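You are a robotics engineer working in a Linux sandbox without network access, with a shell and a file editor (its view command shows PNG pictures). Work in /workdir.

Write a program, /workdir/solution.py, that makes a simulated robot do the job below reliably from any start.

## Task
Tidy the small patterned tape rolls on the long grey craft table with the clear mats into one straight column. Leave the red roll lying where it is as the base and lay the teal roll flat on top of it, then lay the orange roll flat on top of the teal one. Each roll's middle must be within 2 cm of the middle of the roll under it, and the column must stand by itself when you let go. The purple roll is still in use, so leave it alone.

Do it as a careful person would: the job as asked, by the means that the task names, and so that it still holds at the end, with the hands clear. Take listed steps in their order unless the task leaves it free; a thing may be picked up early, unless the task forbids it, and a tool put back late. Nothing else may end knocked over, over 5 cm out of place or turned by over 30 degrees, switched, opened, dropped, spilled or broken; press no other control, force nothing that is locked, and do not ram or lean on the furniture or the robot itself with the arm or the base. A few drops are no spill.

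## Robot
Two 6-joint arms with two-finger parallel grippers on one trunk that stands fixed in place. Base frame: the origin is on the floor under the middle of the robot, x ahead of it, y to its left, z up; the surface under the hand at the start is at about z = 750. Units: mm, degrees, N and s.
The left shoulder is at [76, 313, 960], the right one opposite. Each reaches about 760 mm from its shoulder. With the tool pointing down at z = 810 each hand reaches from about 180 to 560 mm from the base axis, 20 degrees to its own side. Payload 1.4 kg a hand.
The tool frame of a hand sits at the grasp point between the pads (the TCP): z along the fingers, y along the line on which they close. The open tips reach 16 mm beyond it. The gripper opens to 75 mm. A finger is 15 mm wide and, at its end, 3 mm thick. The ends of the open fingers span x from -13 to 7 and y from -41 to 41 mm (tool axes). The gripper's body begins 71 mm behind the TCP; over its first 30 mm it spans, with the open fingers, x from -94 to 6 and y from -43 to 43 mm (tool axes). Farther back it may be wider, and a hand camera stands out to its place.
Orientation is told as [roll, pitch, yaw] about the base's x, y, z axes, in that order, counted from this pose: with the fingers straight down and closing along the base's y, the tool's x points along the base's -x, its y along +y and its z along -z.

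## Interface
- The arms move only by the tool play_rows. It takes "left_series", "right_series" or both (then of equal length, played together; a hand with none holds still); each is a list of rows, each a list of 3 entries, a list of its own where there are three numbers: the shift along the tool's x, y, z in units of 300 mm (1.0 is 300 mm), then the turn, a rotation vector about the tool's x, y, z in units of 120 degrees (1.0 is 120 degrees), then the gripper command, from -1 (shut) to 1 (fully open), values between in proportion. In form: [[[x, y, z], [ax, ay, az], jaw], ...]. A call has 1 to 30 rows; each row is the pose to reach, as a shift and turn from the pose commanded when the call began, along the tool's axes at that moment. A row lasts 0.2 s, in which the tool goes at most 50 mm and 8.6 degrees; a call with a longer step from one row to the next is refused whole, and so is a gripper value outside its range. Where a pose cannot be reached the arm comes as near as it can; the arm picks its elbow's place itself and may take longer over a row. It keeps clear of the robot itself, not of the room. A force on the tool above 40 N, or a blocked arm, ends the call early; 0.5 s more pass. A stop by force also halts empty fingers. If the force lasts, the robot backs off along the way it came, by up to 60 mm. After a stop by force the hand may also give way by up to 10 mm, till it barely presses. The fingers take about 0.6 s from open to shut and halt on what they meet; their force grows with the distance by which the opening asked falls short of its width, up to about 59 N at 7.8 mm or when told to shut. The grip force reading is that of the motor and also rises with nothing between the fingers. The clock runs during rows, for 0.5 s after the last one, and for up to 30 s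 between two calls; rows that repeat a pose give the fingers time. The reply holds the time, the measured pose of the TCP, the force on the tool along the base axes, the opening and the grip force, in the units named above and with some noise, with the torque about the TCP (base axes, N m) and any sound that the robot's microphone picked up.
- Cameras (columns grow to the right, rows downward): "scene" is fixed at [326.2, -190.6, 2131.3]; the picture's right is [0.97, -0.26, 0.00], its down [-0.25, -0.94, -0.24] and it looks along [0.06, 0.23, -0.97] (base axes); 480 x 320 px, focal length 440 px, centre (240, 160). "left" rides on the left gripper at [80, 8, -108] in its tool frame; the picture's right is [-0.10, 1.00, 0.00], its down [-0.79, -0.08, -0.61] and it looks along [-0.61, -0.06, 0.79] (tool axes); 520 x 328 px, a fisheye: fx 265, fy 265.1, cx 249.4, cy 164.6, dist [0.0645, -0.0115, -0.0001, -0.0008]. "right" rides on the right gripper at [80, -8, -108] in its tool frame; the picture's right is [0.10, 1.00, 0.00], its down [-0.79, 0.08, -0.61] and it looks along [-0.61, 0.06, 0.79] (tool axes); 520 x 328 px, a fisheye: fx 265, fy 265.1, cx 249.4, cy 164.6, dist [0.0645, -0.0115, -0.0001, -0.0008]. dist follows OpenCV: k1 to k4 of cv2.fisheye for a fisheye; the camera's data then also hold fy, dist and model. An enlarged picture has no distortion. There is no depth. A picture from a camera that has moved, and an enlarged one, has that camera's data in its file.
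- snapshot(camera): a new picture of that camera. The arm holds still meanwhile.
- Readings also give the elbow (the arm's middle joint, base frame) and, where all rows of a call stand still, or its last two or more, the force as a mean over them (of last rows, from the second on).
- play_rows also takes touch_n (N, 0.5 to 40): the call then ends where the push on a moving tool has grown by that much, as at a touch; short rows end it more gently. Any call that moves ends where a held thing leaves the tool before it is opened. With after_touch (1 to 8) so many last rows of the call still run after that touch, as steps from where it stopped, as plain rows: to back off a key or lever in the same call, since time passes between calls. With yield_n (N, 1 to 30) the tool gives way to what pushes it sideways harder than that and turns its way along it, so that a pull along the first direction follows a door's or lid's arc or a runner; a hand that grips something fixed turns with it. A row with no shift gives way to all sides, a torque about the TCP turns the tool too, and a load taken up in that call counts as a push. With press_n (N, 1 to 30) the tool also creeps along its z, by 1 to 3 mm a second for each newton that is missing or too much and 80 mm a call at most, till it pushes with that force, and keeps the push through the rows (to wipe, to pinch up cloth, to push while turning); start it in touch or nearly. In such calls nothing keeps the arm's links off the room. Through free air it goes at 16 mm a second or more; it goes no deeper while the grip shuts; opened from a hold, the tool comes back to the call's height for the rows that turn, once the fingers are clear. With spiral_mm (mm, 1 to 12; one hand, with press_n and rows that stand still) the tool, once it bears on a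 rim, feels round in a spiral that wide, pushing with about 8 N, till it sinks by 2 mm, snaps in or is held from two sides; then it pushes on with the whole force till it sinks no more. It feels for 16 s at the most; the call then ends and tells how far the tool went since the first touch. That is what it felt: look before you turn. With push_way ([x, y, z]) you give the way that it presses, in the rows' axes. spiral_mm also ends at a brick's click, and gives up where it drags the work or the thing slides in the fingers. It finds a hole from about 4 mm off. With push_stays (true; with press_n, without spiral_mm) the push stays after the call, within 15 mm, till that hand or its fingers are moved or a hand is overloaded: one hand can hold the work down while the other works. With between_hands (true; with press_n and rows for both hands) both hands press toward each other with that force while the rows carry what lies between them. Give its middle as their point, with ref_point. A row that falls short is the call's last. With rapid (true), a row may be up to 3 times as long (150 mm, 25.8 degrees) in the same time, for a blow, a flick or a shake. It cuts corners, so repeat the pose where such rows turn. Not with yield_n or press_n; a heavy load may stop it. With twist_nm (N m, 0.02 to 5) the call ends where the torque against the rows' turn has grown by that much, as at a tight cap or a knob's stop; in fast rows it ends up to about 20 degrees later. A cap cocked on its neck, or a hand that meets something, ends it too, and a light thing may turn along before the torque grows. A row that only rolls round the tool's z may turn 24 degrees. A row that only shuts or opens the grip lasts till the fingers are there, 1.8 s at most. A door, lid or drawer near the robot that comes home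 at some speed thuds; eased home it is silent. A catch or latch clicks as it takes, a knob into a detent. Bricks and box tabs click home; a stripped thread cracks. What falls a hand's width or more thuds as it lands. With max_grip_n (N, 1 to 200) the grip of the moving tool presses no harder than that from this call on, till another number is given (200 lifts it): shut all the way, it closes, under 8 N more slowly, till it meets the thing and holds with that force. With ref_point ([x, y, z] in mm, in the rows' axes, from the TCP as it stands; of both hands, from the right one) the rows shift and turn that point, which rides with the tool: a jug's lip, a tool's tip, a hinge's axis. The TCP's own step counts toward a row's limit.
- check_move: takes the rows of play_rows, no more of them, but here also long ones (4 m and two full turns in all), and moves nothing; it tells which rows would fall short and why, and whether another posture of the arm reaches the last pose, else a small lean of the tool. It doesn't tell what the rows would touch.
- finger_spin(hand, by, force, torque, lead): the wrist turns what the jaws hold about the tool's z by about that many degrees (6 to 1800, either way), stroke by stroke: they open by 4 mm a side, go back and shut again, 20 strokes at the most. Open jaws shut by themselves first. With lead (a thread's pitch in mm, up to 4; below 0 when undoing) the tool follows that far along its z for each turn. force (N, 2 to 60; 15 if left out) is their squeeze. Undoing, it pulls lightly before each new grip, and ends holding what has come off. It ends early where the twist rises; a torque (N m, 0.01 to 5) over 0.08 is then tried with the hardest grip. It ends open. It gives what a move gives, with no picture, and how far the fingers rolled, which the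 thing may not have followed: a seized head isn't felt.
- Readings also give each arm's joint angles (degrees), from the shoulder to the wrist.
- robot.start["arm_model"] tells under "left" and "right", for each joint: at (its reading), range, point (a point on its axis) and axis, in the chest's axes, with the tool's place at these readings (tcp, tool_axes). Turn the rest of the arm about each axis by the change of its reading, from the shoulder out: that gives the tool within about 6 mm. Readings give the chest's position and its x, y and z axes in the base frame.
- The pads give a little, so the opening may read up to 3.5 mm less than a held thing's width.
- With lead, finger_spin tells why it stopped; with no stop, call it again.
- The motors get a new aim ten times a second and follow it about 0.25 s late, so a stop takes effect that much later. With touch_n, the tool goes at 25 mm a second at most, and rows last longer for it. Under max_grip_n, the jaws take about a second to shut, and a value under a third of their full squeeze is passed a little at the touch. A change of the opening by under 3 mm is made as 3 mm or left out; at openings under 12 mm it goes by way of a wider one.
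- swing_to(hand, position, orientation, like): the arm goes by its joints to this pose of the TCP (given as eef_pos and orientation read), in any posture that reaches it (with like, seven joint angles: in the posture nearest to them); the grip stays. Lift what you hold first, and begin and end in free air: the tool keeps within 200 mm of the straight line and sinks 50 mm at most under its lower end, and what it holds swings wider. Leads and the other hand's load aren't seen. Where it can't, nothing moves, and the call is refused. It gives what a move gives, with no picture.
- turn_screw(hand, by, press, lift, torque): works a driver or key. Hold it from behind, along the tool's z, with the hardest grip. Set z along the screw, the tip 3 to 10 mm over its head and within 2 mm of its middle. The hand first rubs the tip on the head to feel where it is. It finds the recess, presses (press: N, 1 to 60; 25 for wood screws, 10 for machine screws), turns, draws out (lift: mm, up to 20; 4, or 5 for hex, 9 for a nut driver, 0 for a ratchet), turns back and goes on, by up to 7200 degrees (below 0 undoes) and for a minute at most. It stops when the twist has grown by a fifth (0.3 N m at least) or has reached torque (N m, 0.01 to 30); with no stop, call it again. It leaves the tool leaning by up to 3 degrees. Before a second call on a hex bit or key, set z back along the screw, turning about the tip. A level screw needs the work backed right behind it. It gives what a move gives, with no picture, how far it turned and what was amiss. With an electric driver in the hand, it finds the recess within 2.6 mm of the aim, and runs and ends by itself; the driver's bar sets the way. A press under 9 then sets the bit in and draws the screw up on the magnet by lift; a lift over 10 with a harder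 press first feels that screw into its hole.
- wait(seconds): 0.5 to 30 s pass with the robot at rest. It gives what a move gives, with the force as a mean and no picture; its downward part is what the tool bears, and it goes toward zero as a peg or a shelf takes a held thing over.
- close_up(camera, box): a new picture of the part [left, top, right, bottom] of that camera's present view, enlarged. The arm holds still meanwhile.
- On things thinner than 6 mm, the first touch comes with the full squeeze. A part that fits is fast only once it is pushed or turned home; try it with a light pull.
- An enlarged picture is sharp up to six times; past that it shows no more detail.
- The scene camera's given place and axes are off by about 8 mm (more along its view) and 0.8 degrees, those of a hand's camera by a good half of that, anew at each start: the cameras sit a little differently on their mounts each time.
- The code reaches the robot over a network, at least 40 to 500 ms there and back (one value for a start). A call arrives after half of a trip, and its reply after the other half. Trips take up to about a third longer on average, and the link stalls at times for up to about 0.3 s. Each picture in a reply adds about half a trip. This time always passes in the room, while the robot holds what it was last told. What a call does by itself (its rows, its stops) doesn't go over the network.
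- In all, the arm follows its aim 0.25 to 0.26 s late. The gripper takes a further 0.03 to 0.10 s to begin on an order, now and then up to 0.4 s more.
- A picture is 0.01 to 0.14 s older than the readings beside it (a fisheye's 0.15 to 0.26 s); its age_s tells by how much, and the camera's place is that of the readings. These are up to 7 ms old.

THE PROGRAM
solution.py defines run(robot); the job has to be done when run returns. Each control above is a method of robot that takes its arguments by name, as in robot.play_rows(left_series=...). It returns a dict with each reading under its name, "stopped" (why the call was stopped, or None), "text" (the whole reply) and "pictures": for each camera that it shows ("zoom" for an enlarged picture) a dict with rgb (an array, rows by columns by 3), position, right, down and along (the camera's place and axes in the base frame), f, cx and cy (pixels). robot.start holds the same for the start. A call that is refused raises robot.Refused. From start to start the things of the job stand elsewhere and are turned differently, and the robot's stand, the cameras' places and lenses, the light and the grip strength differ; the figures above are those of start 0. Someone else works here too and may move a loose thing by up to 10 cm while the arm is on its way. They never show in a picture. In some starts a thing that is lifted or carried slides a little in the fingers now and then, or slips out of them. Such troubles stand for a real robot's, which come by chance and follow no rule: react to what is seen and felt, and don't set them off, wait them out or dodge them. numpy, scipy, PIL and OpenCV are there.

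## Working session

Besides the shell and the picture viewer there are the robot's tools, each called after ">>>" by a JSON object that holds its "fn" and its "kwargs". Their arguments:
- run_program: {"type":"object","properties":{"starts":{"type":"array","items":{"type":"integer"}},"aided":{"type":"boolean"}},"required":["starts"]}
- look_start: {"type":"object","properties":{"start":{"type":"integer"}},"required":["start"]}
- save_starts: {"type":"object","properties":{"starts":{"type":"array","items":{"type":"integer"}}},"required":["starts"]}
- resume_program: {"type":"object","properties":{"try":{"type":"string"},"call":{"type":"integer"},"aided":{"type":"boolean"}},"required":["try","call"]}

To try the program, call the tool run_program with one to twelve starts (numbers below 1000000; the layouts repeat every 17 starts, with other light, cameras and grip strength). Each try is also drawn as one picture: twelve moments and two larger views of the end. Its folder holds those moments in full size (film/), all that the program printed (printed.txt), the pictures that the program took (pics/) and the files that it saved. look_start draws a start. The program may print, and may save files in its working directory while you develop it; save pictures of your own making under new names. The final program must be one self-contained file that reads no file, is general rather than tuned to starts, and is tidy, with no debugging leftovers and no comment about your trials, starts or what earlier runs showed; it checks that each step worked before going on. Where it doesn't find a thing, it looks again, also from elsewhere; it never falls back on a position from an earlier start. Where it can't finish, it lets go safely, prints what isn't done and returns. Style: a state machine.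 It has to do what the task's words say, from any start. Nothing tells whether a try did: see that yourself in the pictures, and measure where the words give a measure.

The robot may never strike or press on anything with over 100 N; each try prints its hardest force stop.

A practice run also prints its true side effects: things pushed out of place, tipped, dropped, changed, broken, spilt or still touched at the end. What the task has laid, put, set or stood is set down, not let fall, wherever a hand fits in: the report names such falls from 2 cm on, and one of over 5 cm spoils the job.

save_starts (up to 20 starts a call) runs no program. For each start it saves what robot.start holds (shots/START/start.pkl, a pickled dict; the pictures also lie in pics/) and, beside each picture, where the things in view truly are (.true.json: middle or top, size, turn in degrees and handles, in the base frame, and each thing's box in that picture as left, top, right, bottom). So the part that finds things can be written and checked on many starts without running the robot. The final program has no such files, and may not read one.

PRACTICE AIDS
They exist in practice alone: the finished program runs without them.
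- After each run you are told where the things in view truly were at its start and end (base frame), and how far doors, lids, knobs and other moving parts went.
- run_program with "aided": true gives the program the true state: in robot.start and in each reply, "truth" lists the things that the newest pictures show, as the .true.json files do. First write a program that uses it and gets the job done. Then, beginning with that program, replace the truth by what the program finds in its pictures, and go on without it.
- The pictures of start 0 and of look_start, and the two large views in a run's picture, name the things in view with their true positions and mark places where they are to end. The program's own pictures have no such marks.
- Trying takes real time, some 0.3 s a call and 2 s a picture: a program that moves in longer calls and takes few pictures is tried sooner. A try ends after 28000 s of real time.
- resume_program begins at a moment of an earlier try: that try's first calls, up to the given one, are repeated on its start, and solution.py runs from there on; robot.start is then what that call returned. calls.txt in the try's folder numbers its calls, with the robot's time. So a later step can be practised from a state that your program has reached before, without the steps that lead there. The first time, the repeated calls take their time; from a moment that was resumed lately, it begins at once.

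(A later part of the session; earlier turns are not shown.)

View /workdir/m1.png

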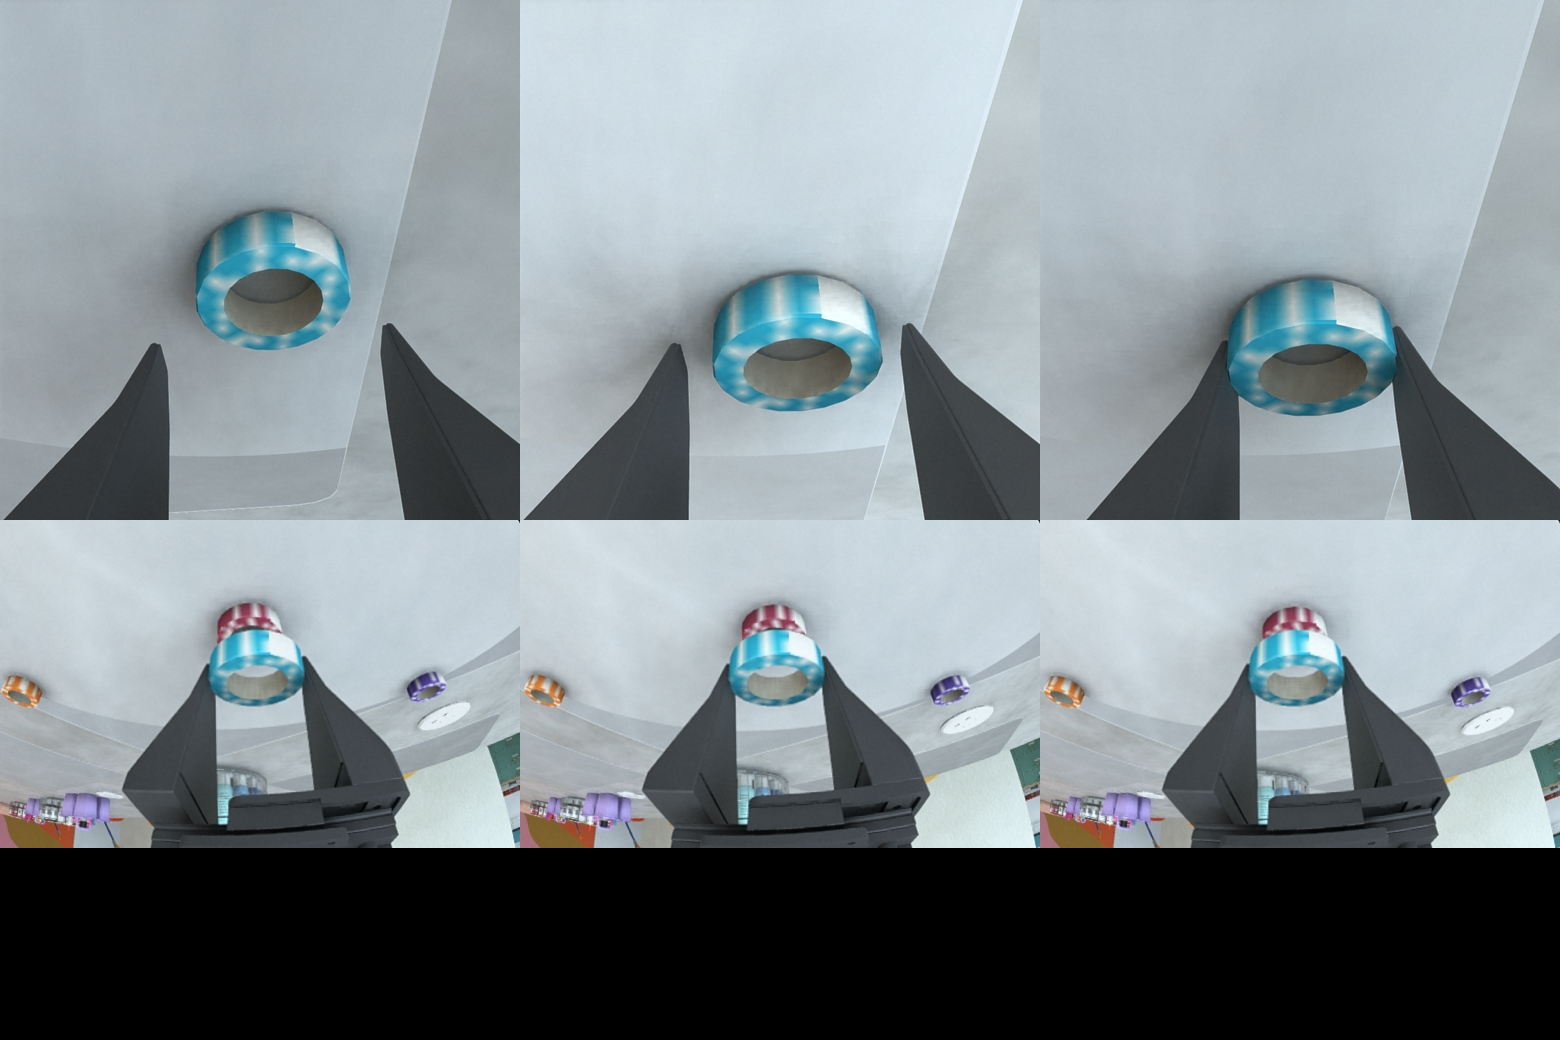

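```bash
cd /workdir && wc -l dev/main.py && cat dev/main.py
```

```text
680 dev/main.py
"""Stacks the teal and then the orange tape roll on the red one.

The scene camera finds the rolls roughly. A hand camera then measures each roll's
place and tilt against the fingertips, by fitting a ring to its outline. The hand
leans away from its shoulder as far as the reach asks, equally at both ends of the
way, so that the roll stays level. Units: mm, degrees and N.
"""
import cv2
import numpy as np
from scipy.ndimage import gaussian_filter1d, map_coordinates
from scipy.spatial.transform import Rotation

UP = np.array([0.0, 0.0, 1.0])

# The rolls and the table.
COLUMN = ("red", "teal", "orange")                 # from the bottom up
HUES = {"red": (347, 20), "orange": (32, 24), "teal": (190, 28), "purple": (260, 28)}
RADIUS, BORE, HEIGHT = 24.7, 16.05, 15.0
ON_TABLE = 752.0 + HEIGHT / 2                      # height of a lying roll's middle
AREA = ((260, -480), (840, 520))                   # the part of the table that is searched

# The hand, in its tool frame.
GRIP_POINT = np.array([2.5, 0.0, 13.0])            # where a roll's middle is taken
FINGER_OUTLINE = np.array([[-24.7, 0, -10.4], [-3, 0, 16], [7, 0.4, 15.7], [7, 2.4, 16],
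                           [7, 7.1, -11.5], [7, 13.1, -25]])   # y counts from the pad outward
FINGER_BASE = np.array([[7, 0, -71], [7, 33, -71], [-70, 0, -66]])
CAMERA_BODY, CAMERA_RADIUS = np.array([94.0, 0.0, -125.0]), 18.0
CLOSE_VIEW = [125, 15, 375, 205]                   # hand picture round the fingertips
OPEN_GAP, FULL_GAP, GRIP_FORCE = 68.0, 75.0, 25.0
JOINT_PLAY = np.radians([0.12, 0.65, 0.45, 0.35, 0.27, 0.25])   # lead that friction asks for
LEAST_ELBOW = 20.0

# How the job is done.
LEANS = range(20, 46, 5)
HOVER_UP, HOVER_BACK = 55.0, 25.0
WELL_PLACED, STILL_GOOD = 6.0, 13.0                # offsets from the roll underneath
MOST_GRIPS, MOST_STEPS = 10, 150


def unit(v):
    return v / np.maximum(np.linalg.norm(v, axis=-1, keepdims=True), 1e-9)


def turn(rotvec):
    return Rotation.from_rotvec(rotvec).as_matrix()


def rotvec(matrix):
    return Rotation.from_matrix(matrix).as_rotvec()


def levelling(axis):
    """The rotation vector that turns this axis upright."""
    return unit(np.cross(axis, UP)) * np.arccos(np.clip(axis[2], -1, 1))


def tool_axes(roll, pitch, yaw):
    return Rotation.from_euler("xyz", [roll, pitch, yaw], degrees=True).as_matrix() @ np.diag([-1.0, 1.0, -1.0])


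def apart(a, b):
    """Horizontal distance."""
    return float(np.hypot(*(a - b)[:2]))


def above(point, axes, up, back=0.0):
    """A point higher up and drawn back along the hand's heading."""
    return point + up * UP + back * unit(axes[:, 0] * [1, 1, 0])


class Roll:
    """A roll's pose. seen: the share of its outline in view; support: the share of that found."""

    def __init__(self, middle, axis=UP, support=0.0, seen=0.0):
        self.middle, self.axis = np.array(middle, float), unit(np.array(axis, float))
        self.support, self.seen = support, seen

    @property
    def tilt(self):
        return float(np.degrees(np.arccos(min(1.0, abs(self.axis[2])))))

    def moved(self, rotation, pivot, to):
        return Roll(to + rotation @ (self.middle - pivot), rotation @ self.axis, self.support, self.seen)

    def rim(self, angles, radius, heights, toward):
        """Points round the axis, counted from the side facing `toward`, and their outward ways."""
        first = unit(np.cross(np.cross(self.axis, toward - self.middle), self.axis))
        outward = np.outer(np.cos(angles), first) + np.outer(np.sin(angles), np.cross(self.axis, first))
        return self.middle + radius * outward + np.outer(heights * np.ones(len(angles)), self.axis), outward

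    def hull(self):
        angles = np.linspace(0, 4 * np.pi, 48, endpoint=False)
        return self.rim(angles, RADIUS, np.repeat([-HEIGHT / 2, HEIGHT / 2], 24), np.zeros(3))[0]

    def outline(self, eye):
        """The edges seen from there: points, their tangents and their ways out of the tape."""
        sight = eye - self.middle
        aside = np.linalg.norm(np.cross(sight, self.axis))
        flank = np.arccos(RADIUS / max(aside, RADIUS))
        angles = np.linspace(-np.pi, np.pi, 72, endpoint=False)
        outer, out = self.rim(angles, RADIUS, np.where(abs(angles) < flank, -HEIGHT / 2, HEIGHT / 2), eye)
        inner, into = self.rim(np.linspace(-np.pi, np.pi, 48, endpoint=False), BORE, HEIGHT / 2, eye)
        count = int(round(7 * aside / np.linalg.norm(sight)))
        heights = HEIGHT * ((np.arange(count) + 0.5) / max(count, 1) - 0.5)
        wall, off = self.rim(np.repeat([-flank, flank], count), RADIUS, np.tile(heights, 2), eye)
        tangents = [np.cross(self.axis, out), np.cross(self.axis, into), np.tile(self.axis, (2 * count, 1))]
        return np.vstack([outer, inner, wall]), np.vstack(tangents), np.vstack([out, -into, off])


class View:
    """A white-balanced picture with its camera. `bodies` are convex point sets that hide things."""

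    def __init__(self, picture):
        self.picture = picture
        self.eye = np.array(picture["position"], float)
        self.axes = np.array([picture["right"], picture["down"], picture["along"]], float)
        self.bodies = []
        rgb = picture["rgb"].astype(np.float32)
        value = rgb.max(2)
        pale = (value - rgb.min(2) < 0.25 * value) & (value >= np.median(value))
        white = np.median(rgb[pale], axis=0) if pale.any() else np.full(3, 200, np.float32)
        rgb = cv2.GaussianBlur(rgb / white, (0, 0), 0.6)
        a, b = rgb[..., 0] - (rgb[..., 1] + rgb[..., 2]) / 2, (rgb[..., 1] - rgb[..., 2]) * 0.866
        self.value, self.chroma, self.hue = rgb.max(2), np.hypot(a, b), np.degrees(np.arctan2(b, a))

    def project(self, points):
        lens = self.picture
        local = (points - self.eye) @ self.axes.T
        if lens.get("model") == "fisheye":
            off = np.maximum(np.hypot(local[..., 0], local[..., 1]), 1e-9)
            angle = np.minimum(np.arctan2(off, local[..., 2]), 1.4)
            scale = angle * np.polyval([*lens["dist"][::-1], 1.0], angle ** 2) / off
        else:
            scale = 1 / np.maximum(local[..., 2], 1e-3)
        focal = [lens["f"], lens.get("fy", lens["f"])]
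        return local[..., :2] * scale[..., None] * focal + [lens["cx"] - 0.5, lens["cy"] - 0.5]

    @staticmethod
    def sample(image, pixels, outside=0.0):
        return map_coordinates(image, [pixels[..., 1], pixels[..., 0]], order=1, cval=outside)

    def across(self, points, tangents, outward):
        """The pixels of edge points, and the edge's outward normals in the picture."""
        at = self.project(points)
        normals = unit(self.project(points + 0.1 * tangents) - at)[:, ::-1] * [1, -1]
        side = np.sign(((self.project(points + 0.1 * outward) - at) * normals).sum(1))
        return at, normals * side[:, None]

    def tint(self, colour):
        hue, width = HUES[colour]
        off = abs((self.hue - hue + 180) % 360 - 180)
        return self.chroma * np.clip((width - off) / 8 + 0.5, 0, 1)

    def hidden(self):
        mask = np.zeros(self.value.shape, np.uint8)
        for body in self.bodies:
            corners = np.clip(self.project(body), -2000, 2000).round().astype(np.int32)
            cv2.fillConvexPoly(mask, cv2.convexHull(corners), 1)
        return cv2.dilate(mask, np.ones((5, 5), np.uint8)).astype(np.float32)

    def candidates(self, colour, low, high, level):
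        """The places in a rectangle, at this height, that look most like a lying roll."""
        coloured = np.clip((self.tint(colour) / (self.value + 0.1) - 0.08) / 0.2, 0, 1)
        hidden = self.hidden()
        xs, ys = np.meshgrid(np.arange(low[0], high[0], 3.0), np.arange(low[1], high[1], 3.0))
        places = np.stack([xs.ravel(), ys.ravel(), np.full(xs.size, level)], 1)

        def ring(count, radius, near_height=HEIGHT / 2):
            near = unit((self.eye - places) * [1, 1, 0])[:, None]
            angles = (np.arange(count)[None, :, None] + 0.5) * 2 * np.pi / count
            points = places[:, None] + radius * (np.cos(angles) * near + np.sin(angles) * np.cross(UP, near))
            pixels = self.project(points + np.where(np.cos(angles) > 0, near_height, HEIGHT / 2) * UP)
            free = self.sample(hidden, pixels, 1.0) < 0.5
            return (self.sample(coloured, pixels) * free).sum(1) / np.maximum(free.sum(1), 0.6 * count)

        face = (RADIUS + BORE) / 2
        places = places[ring(6, face) > 0.15]
        score = ring(24, face) - ring(8, BORE / 2) - ring(24, RADIUS + 8, -HEIGHT / 2)
        found = []
        while len(found) < 3 and len(score) and score.max() > 0.25:
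            best = places[score.argmax()]
            found.append(Roll(best))
            score[np.linalg.norm(places - best, axis=1) < RADIUS] = 0
        return found

    def fit(self, colour, guess, slack=5.0, shift_sd=(30, 30, 30), tilt_sd=8.0):
        """Draws the outline of a guessed roll, some `slack` off, onto the colour's edges."""
        tint, hidden = self.tint(colour), self.hidden()
        roll = Roll(guess.middle, guess.axis)
        per_mm = self.picture["f"] / np.linalg.norm(self.eye - roll.middle)
        offsets = np.arange(-2.5 * slack * per_mm - 3, 2.5 * slack * per_mm + 3, 0.5)
        prior = np.diag(1 / np.r_[shift_sd, np.radians([tilt_sd, tilt_sd])] ** 2)
        finest = max(1.0, 0.4 * per_mm)
        for width in np.geomspace(max(slack * per_mm, finest), finest, 10):
            points, tangents, outward = roll.outline(self.eye)
            at, normals = self.across(points, tangents, outward)
            free = self.sample(hidden, at, 1.0) < 0.5
            if free.sum() < 15:
                return Roll(guess.middle, guess.axis)
            miss, strength = self.edges(tint, hidden, at, normals, offsets, width)
            strength = free * np.clip(strength / max(np.percentile(strength[free], 75), 1e-3), 0, 1)
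            hinges = np.linalg.svd(roll.axis[None])[2][1:]
            motions = [*np.eye(3), *(np.cross(hinge, points - roll.middle) for hinge in hinges)]
            slope = np.stack([((self.project(points + 0.01 * m) - at) * normals).sum(1) / 0.01 for m in motions], 1)
            to_guess = np.r_[guess.middle - roll.middle, hinges @ np.cross(roll.axis, guess.axis)]
            step = np.zeros(5)
            for _ in range(4):
                weight = (strength / width / (1 + ((miss - slope @ step) / (0.6 * width)) ** 2)) ** 2
                step = np.linalg.solve(slope.T @ (weight[:, None] * slope) + prior,
                                       slope.T @ (weight * miss) + prior @ to_guess)
            roll = Roll(roll.middle + step[:3], turn(step[3:] @ hinges) @ roll.axis)
        inside, outside = (self.sample(tint, at + way * (per_mm + 1) * normals) for way in (-1, 1))
        found = (abs(miss - slope @ step) < 1.5 * finest) & (inside - outside > 0.06) & (outside < 0.6 * inside)
        return Roll(roll.middle, roll.axis, found[free].mean(), free.mean())

    def edges(self, tint, hidden, at, normals, offsets, width):
        """How far along each normal the colour ends, and how sharply."""
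        lines = at[:, None] + offsets[None, :, None] * normals[:, None]
        drop = -gaussian_filter1d(self.sample(tint, lines), max(1.2, 0.3 * width), axis=1, order=1)
        drop *= self.sample(hidden, lines, 1.0) < 0.5
        best = np.clip((drop * np.exp(-0.5 * (offsets / (1.5 * width)) ** 2)).argmax(1), 1, len(offsets) - 2)
        before, peak, after = (drop[np.arange(len(at)), best + k] for k in (-1, 0, 1))
        between = np.clip(0.5 * (after - before) / np.maximum(2 * peak - before - after, 1e-6), -1, 1)
        return offsets[best] + 0.5 * between, peak

    def search(self, colour, low, high, level):
        """The roll that shows best in a rectangle, or None."""
        fits = [self.fit(colour, guess) for guess in self.candidates(colour, low, high, level)]
        fits = [roll for roll in fits if roll.support > 0.55 and roll.seen > 0.5]
        return max(fits, key=lambda roll: roll.support * roll.seen, default=None)


class Arm:
    """One arm: its readings, reach, moves and camera.

    Tool axes are the true ones: the read ones turned by `skew`, which is learnt from
    how rolls that lie flat appear. Positions count from the TCP as it is read.
    """

    def __init__(self, robot, side):
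        self.robot, self.side = robot, side
        self.outward = 1 if side == "left" else -1
        model = robot.start["arm_model"][side]
        chest, chest_axes = np.array(robot.start["chest position"]), np.array(robot.start["chest axes"]).T
        self.joints = [i for i, (low, high) in enumerate(model["range"]) if high > low]
        self.zero = np.radians(model["at"])[self.joints]
        self.limits = np.radians(np.array(model["range"])[self.joints] + [3, -3])
        self.limits[2, 0] = np.radians(LEAST_ELBOW)
        self.pivots = chest + np.array(model["point"])[self.joints] @ chest_axes.T
        self.hinges = unit(np.array(model["axis"])[self.joints] @ chest_axes.T)
        self.tool = chest + chest_axes @ model["tcp"], chest_axes @ np.array(model["tool_axes"]).T
        self.skew, self.mounts = np.eye(3), []
        self.lead, self.jaw = np.zeros(len(self.joints)), 1.0
        self.read(robot.start)

    def read(self, reply):
        self.position = np.array(reply[self.side + "_eef_pos"], float)
        self.read_axes = tool_axes(*reply[self.side + "_orientation"])
        self.angles = np.radians(reply[self.side + "_joint angles"])[self.joints]
        self.gap, self.squeeze = reply[self.side + "_finger_gap"], reply[self.side + "_grasp_force"]

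    @property
    def axes(self):
        return self.read_axes @ self.skew

    def bearing(self, point):
        return float(np.degrees(np.arctan2(*(point - self.pivots[0])[1::-1])))

    def forward(self, angles):
        """The TCP, its axes as read, and the Jacobian."""
        turns = turn(self.hinges * (angles - self.zero)[:, None])
        rotation, shift, pivots, hinges = np.eye(3), np.zeros(3), [], []
        for pivot, hinge, joint_turn in zip(self.pivots, self.hinges, turns):
            pivots.append(rotation @ pivot + shift)
            hinges.append(rotation @ hinge)
            rotation = rotation @ joint_turn
            shift = pivots[-1] - rotation @ pivot
        tcp = rotation @ self.tool[0] + shift
        return tcp, rotation @ self.tool[1], np.hstack([np.cross(hinges, tcp - np.array(pivots)), hinges]).T

    def solve(self, position, axes):
        """Joint angles for a pose, or None where it is out of reach."""
        angles, weight = self.angles, np.repeat([1.0, 200.0], 3)
        for _ in range(25):
            tcp, read_axes, jacobian = self.forward(angles)
            error = weight * np.r_[position - tcp, rotvec(axes @ (read_axes @ self.skew).T)]
            if np.linalg.norm(error) < 0.5:
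                return angles
            jacobian = weight[:, None] * jacobian
            step = np.linalg.solve(jacobian.T @ jacobian + 25 * np.eye(len(angles)), jacobian.T @ error)
< truncated lines 293-341 >
..._grip_n=GRIP_FORCE)
            if self.squeeze > 0.5 * GRIP_FORCE or self.gap < RADIUS:
                break
        return self.holds()

    def holds(self):
        return self.jaw < 0 and abs(self.gap - 2 * RADIUS) < 10

    def park(self):
        place = np.array([290.0, self.outward * 450, 930.0])
        for _ in range(3):
            if np.linalg.norm(self.position - place) < 30:
                return True
            self.move(place, tool_axes(0, -LEANS[0], self.bearing(place) / 2))
        return False

    @staticmethod
    def fingers(points, gap):
        """Points of a finger, for both fingers, in the tool frame."""
        return [(points + [0, gap / 2, 0]) * [1, side, 1] for side in (-1, 1)]

    def look(self, close=False):
        """A picture from the hand, with the camera where it truly sits."""
        if close:
            view = View(self.robot.close_up(camera=self.side, box=CLOSE_VIEW)["pictures"]["zoom"])
        else:
            view = View(self.robot.snapshot(camera=self.side)["pictures"][self.side])
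        truly = self.axes @ self.read_axes.T
        view.eye, view.axes = self.position + truly @ (view.eye - self.position), view.axes @ truly.T
        if self.jaw > 0 and len(self.mounts) < 3:
            self.find_mount(view)
        if self.mounts:
            view.eye = view.eye + self.axes @ np.median(self.mounts, axis=0)
        view.bodies = [self.position + finger @ self.axes.T
                       for finger in self.fingers(np.vstack([FINGER_OUTLINE, FINGER_BASE]), self.gap)]
        return view

    def find_mount(self, view):
        """Finds how far the camera is off its given place, from the dark fingers' outline."""
        points, tangents, outward = [], [], []
        for finger in self.fingers(FINGER_OUTLINE, self.gap):
            for a, b in zip(finger, finger[1:]):
                for part in np.linspace(0.15, 0.85, 6):
                    points.append(a + part * (b - a))
                    tangents.append(unit(b - a))
                    outward.append(points[-1] - finger[[0, 3, 5]].mean(0))
        points, tangents, outward = (np.array(v) @ self.axes.T for v in (points, tangents, outward))
        points += self.position
        normals = view.across(points, tangents, outward)[1]
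        per_mm = view.picture["f"] / np.linalg.norm(view.eye - self.position)
        grid = np.stack(np.meshgrid(*[np.arange(-6, 7)] * 3), -1).reshape(-1, 3)
        shift = np.zeros(3)
        for step in (2.2, 0.7, 0.2):
            shifts = shift + step * grid
            at = view.project(points - (shifts @ self.axes.T)[:, None])
            reach = max(0.6 * step * per_mm, 1.0) * normals
            contrast = view.sample(view.value, at + reach) - view.sample(view.value, at - reach)
            shift = shifts[contrast.mean(1).argmax()]
        at = view.project(points - self.axes @ shift)
        contrast = view.sample(view.value, at + per_mm * normals) - view.sample(view.value, at - per_mm * normals)
        if (contrast > 0.15).mean() > 0.8:
            self.mounts.append(shift)


def clearance(position, axes, rolls):
    """The least distance of the open fingers and the camera from these rolls."""
    fingers = np.vstack(Arm.fingers(np.vstack([FINGER_OUTLINE, FINGER_OUTLINE[:2] + [0, 4, 0]]), OPEN_GAP))
    points = position + np.vstack([fingers, CAMERA_BODY]) @ axes.T
    radii = np.r_[np.ones(len(fingers)), CAMERA_RADIUS]
    least = np.inf
    for roll in rolls:
        offset = points - roll.middle
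        beside = np.maximum(np.hypot(offset[:, 0], offset[:, 1]) - RADIUS, 0)
        least = min(least, (np.hypot(beside, np.maximum(offset[:, 2] - HEIGHT / 2, 0)) - radii).min())
    return least


class Job:
    """The state machine. Each state is a method that returns the next one, or None at the end."""

    def __init__(self, robot):
        self.robot = robot
        self.arms = [Arm(robot, side) for side in ("left", "right")]
        self.rolls = {}             # where each roll was last seen
        self.stacked = 1            # how many rolls of COLUMN are in place
        self.arm = None             # the arm at work
        self.colour = None          # the roll it is to move
        self.held = None            # that roll in the tool frame, while it is gripped
        self.lean = self.yaw = None
        self.grips = 0

    def run(self):
        state = self.survey
        for _ in range(MOST_STEPS):
            state = state()
            if state is None:
                return

    # ---- looking ----

    def observe(self, close=False):
        """Measures the rolls round the hand, the foremost first. Returns those that it saw."""
        arm, seen = self.arm, {}
        view = arm.look(close)
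        if self.held:
            self.rolls[self.colour] = self.held.moved(arm.axes, np.zeros(3), arm.position)
        known = dict(self.rolls)
        for colour in sorted(known, key=lambda c: apart(known[c].middle, view.eye) - 3 * known[c].middle[2]):
            guess = known[colour]
            if apart(guess.middle, arm.position) > 200:
                continue
            cover = [c for c in seen if self.lies_on(known[c], guess) and not (self.held and c == self.colour)]
            if self.held and colour == self.colour:
                roll = self.find_held(view, guess)
            elif cover:
                shift = seen[cover[0]].middle - known[cover[0]].middle
                roll = self.follow(view, colour, Roll(guess.middle + shift, seen[cover[0]].axis))
            else:
                roll = (view.search(colour, guess.middle - 130, guess.middle + 130, guess.middle[2])
                        or self.follow(view, colour, guess))
            if roll:
                seen[colour] = roll
                view.bodies.append(roll.hull())
        self.level(seen)
        self.rolls.update(seen)
        if self.held and self.colour in seen:
            self.held = seen[self.colour].moved(arm.axes.T, arm.position, np.zeros(3))
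        return seen

    @staticmethod
    def lies_on(upper, lower):
        return apart(upper.middle, lower.middle) < 1.6 * RADIUS and 0.5 < (upper.middle - lower.middle)[2] / HEIGHT < 1.5

    @staticmethod
    def follow(view, colour, guess):
        """A partly hidden roll near where it should be, or None."""
        roll = view.fit(colour, Roll(guess.middle), slack=3.0, shift_sd=(4, 4, 1), tilt_sd=0.5)
        return roll if roll.support > 0.4 and np.linalg.norm(roll.middle - guess.middle) < 12 else None

    def find_held(self, view, guess):
        """The roll in the fingers, which may have slid or swung there, or None."""
        roll = view.fit(self.colour, guess, slack=3.0)
        return roll if roll.support > 0.5 else None

    def level(self, seen):
        """Corrects the tool's tilt, and what was seen, by the nearest roll that lies flat."""
        arm = self.arm
        flat = [roll for colour, roll in seen.items()
                if roll.seen > 0.7 and roll.support > 0.6 and not (self.held and colour == self.colour)]
        for roll in sorted(flat, key=lambda roll: apart(roll.middle, arm.position)):
            correction = turn(levelling(roll.axis))
            skew = arm.read_axes.T @ correction @ arm.axes
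            if np.degrees(np.linalg.norm(rotvec(skew))) < 10:
                arm.skew = skew
                seen.update({c: r.moved(correction, arm.position, arm.position) for c, r in seen.items()})
                return

    # ---- planning ----

    def others(self):
        """The rolls that the fingers must keep off."""
        return [roll for colour, roll in self.rolls.items() if colour != self.colour]

    def goal(self):
        return self.rolls[COLUMN[self.stacked - 1]].middle + HEIGHT * UP

    def best_yaw(self, arm, middle, lean, margin):
        """The cheapest heading for taking or leaving a roll there: (cost, yaw), or None."""
        rolls = [roll for roll in self.others() if apart(roll.middle, middle) > RADIUS]
        options = []
        for swing in range(-70, 71, 10):
            yaw = arm.bearing(middle) + swing
            axes = tool_axes(0, -lean, yaw)
            room = clearance(middle - axes @ GRIP_POINT, axes, rolls)
            if room > 2:
                options.append((0.15 * abs(swing) + 2 * max(0.0, 16 - room), yaw))
        for cost, yaw in sorted(options):
            axes = tool_axes(0, -lean, yaw)
            if arm.reaches(middle - axes @ GRIP_POINT, axes, margin):
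                return cost, yaw
        return None

    def choose_grip(self, arms):
        """Chooses the arm, lean and heading that serve both the roll and its goal."""
        ends = self.rolls[self.colour].middle, self.goal()
        for margin in (20, 5):
            options = []
            for arm in arms:
                for lean in LEANS:
                    if options and min(options)[0] <= lean:
                        break
                    take, leave = (self.best_yaw(arm, end, lean, margin) for end in ends)
                    if take and leave:
                        options.append((lean + take[0] + leave[0], arms.index(arm), lean, take[1]))
            if options:
                _, index, self.lean, self.yaw = min(options)
                self.arm = arms[index]
                return True
        return False

    def grip_pose(self):
        axes = tool_axes(0, -self.lean, self.yaw)
        return self.rolls[self.colour].middle - axes @ GRIP_POINT, axes

    def place_pose(self):
        """The pose that lays the held roll level on its goal."""
        axes = tool_axes(0, -self.lean, self.yaw)
        axes = turn(levelling(axes @ self.held.axis)) @ axes
        return self.goal() - axes @ self.held.middle, axes

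    # ---- states ----

    def survey(self):
        """Takes both arms out of the way and finds the rolls with the scene camera."""
        for arm in self.arms:
            arm.park()
        view = View(self.robot.snapshot(camera="scene")["pictures"]["scene"])
        size = view.value.shape[::-1]
        for colour in HUES:
            if colour in COLUMN[:self.stacked] and colour in self.rolls:
                continue
            for guess in view.candidates(colour, *AREA, ON_TABLE):
                corner = np.clip(view.project(guess.middle) - [45, 30], 0, np.subtract(size, [90, 60])).astype(int)
                box = [*corner.tolist(), *(corner + [90, 60]).tolist()]
                zoom = View(self.robot.close_up(camera="scene", box=box)["pictures"]["zoom"])
                roll = zoom.fit(colour, guess, shift_sd=(30, 30, 0.1), tilt_sd=2.0)
                if roll.support > 0.55:
                    self.rolls[colour] = Roll(roll.middle)
                    break
        return self.plan

    def plan(self):
        if self.stacked == len(COLUMN):
            return None
        self.colour = COLUMN[self.stacked]
        if not self.choose_grip(self.arms):
            return None
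        return self.approach

    def approach(self):
        """Hovers over the roll and looks where it is now."""
        arm = self.arm
        arm.open()
        for _ in range(4):
            position, axes = self.grip_pose()
            arm.move(above(position, axes, HOVER_UP + 15, HOVER_BACK), axes)
            if self.colour not in self.observe():
                return self.survey
            if not self.choose_grip([arm]):
                return self.survey
            if apart(self.grip_pose()[0], position) < 25 and arm.mounts:
                return self.descend
        return self.survey

    def descend(self):
        """Brings the open fingers down round the roll, in steps that are each checked."""
        arm = self.arm
        for height, tolerance in ((45, 8.0), (24, 4.0), (0, 3.0)):
            for _ in range(4):
                position, axes = self.grip_pose()
                arm.move(above(position, axes, height), axes, speed=60)
                if self.colour not in self.observe(close=True):
                    return self.back_off
                miss = self.grip_pose()[0] - arm.position
                if np.hypot(*miss[:2]) > 20:
                    return self.back_off
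                if np.hypot(*miss[:2]) < tolerance and (height or abs(miss[2]) < 2):
                    break
            else:
                return self.back_off
        return self.grip

    def back_off(self):
        self.arm.move(self.arm.position + 50 * UP, speed=60)
        return self.approach

    def grip(self):
        """Shuts the fingers, lifts the roll and checks that it came along."""
        arm = self.arm
        self.grips += 1
        if not arm.shut():
            arm.open()
            return self.back_off
        self.held = self.rolls[self.colour].moved(arm.axes.T, arm.position, np.zeros(3))
        self.held.middle[1] = 0
        self.observe(close=True)
        rise = self.goal()[2] + 30 - self.rolls[self.colour].middle[2]
        arm.move(arm.position + max(rise, 30) * UP, speed=60)
        return self.carry if arm.holds() else self.lost

    def lost(self):
        self.held = None
        self.arm.open()
        self.arm.move(self.arm.position + 40 * UP, speed=60)
        return self.survey

    def carry(self):
        """Carries the roll over the column and looks where that is now."""
        arm = self.arm
        for _ in range(4):
            self.yaw = self.best_yaw(arm, self.goal(), self.lean, 0)[1]
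            position, axes = self.place_pose()
            arm.move(above(position, axes, HOVER_UP - 10, HOVER_BACK), axes, speed=100)
            if not arm.holds():
                return self.lost
            seen = self.observe()
            if all(c in seen for c in COLUMN[:self.stacked + 1]) and apart(self.place_pose()[0], position) < 25:
                return self.lower
        return None

    def lower(self):
        """Lowers the roll onto the column, in steps that are each checked."""
        arm = self.arm
        for height, tolerance in ((22, 4.0), (8, 2.5), (-4, 4.5)):
            for _ in range(4):
                position, axes = self.place_pose()
                arm.move(above(position, axes, height), axes, speed=40)
                if not arm.holds():
                    return self.lost
                seen = self.observe(close=True)
                miss = self.goal() - self.rolls[self.colour].middle
                if np.hypot(*miss[:2]) < tolerance and (height > 0 or miss[2] > -1.5):
                    break
        return self.release

    def release(self):
        arm = self.arm
        arm.open()
        self.held = None
        arm.move(arm.position + 25 * UP, speed=50)
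        return self.inspect

    def inspect(self):
        arm = self.arm
        arm.move(above(arm.position, arm.axes, 15, HOVER_BACK), speed=60)
        seen = self.observe(close=True)
        self.stacked += 1
        return self.survey


def run(robot):
    Job(robot).run()
```

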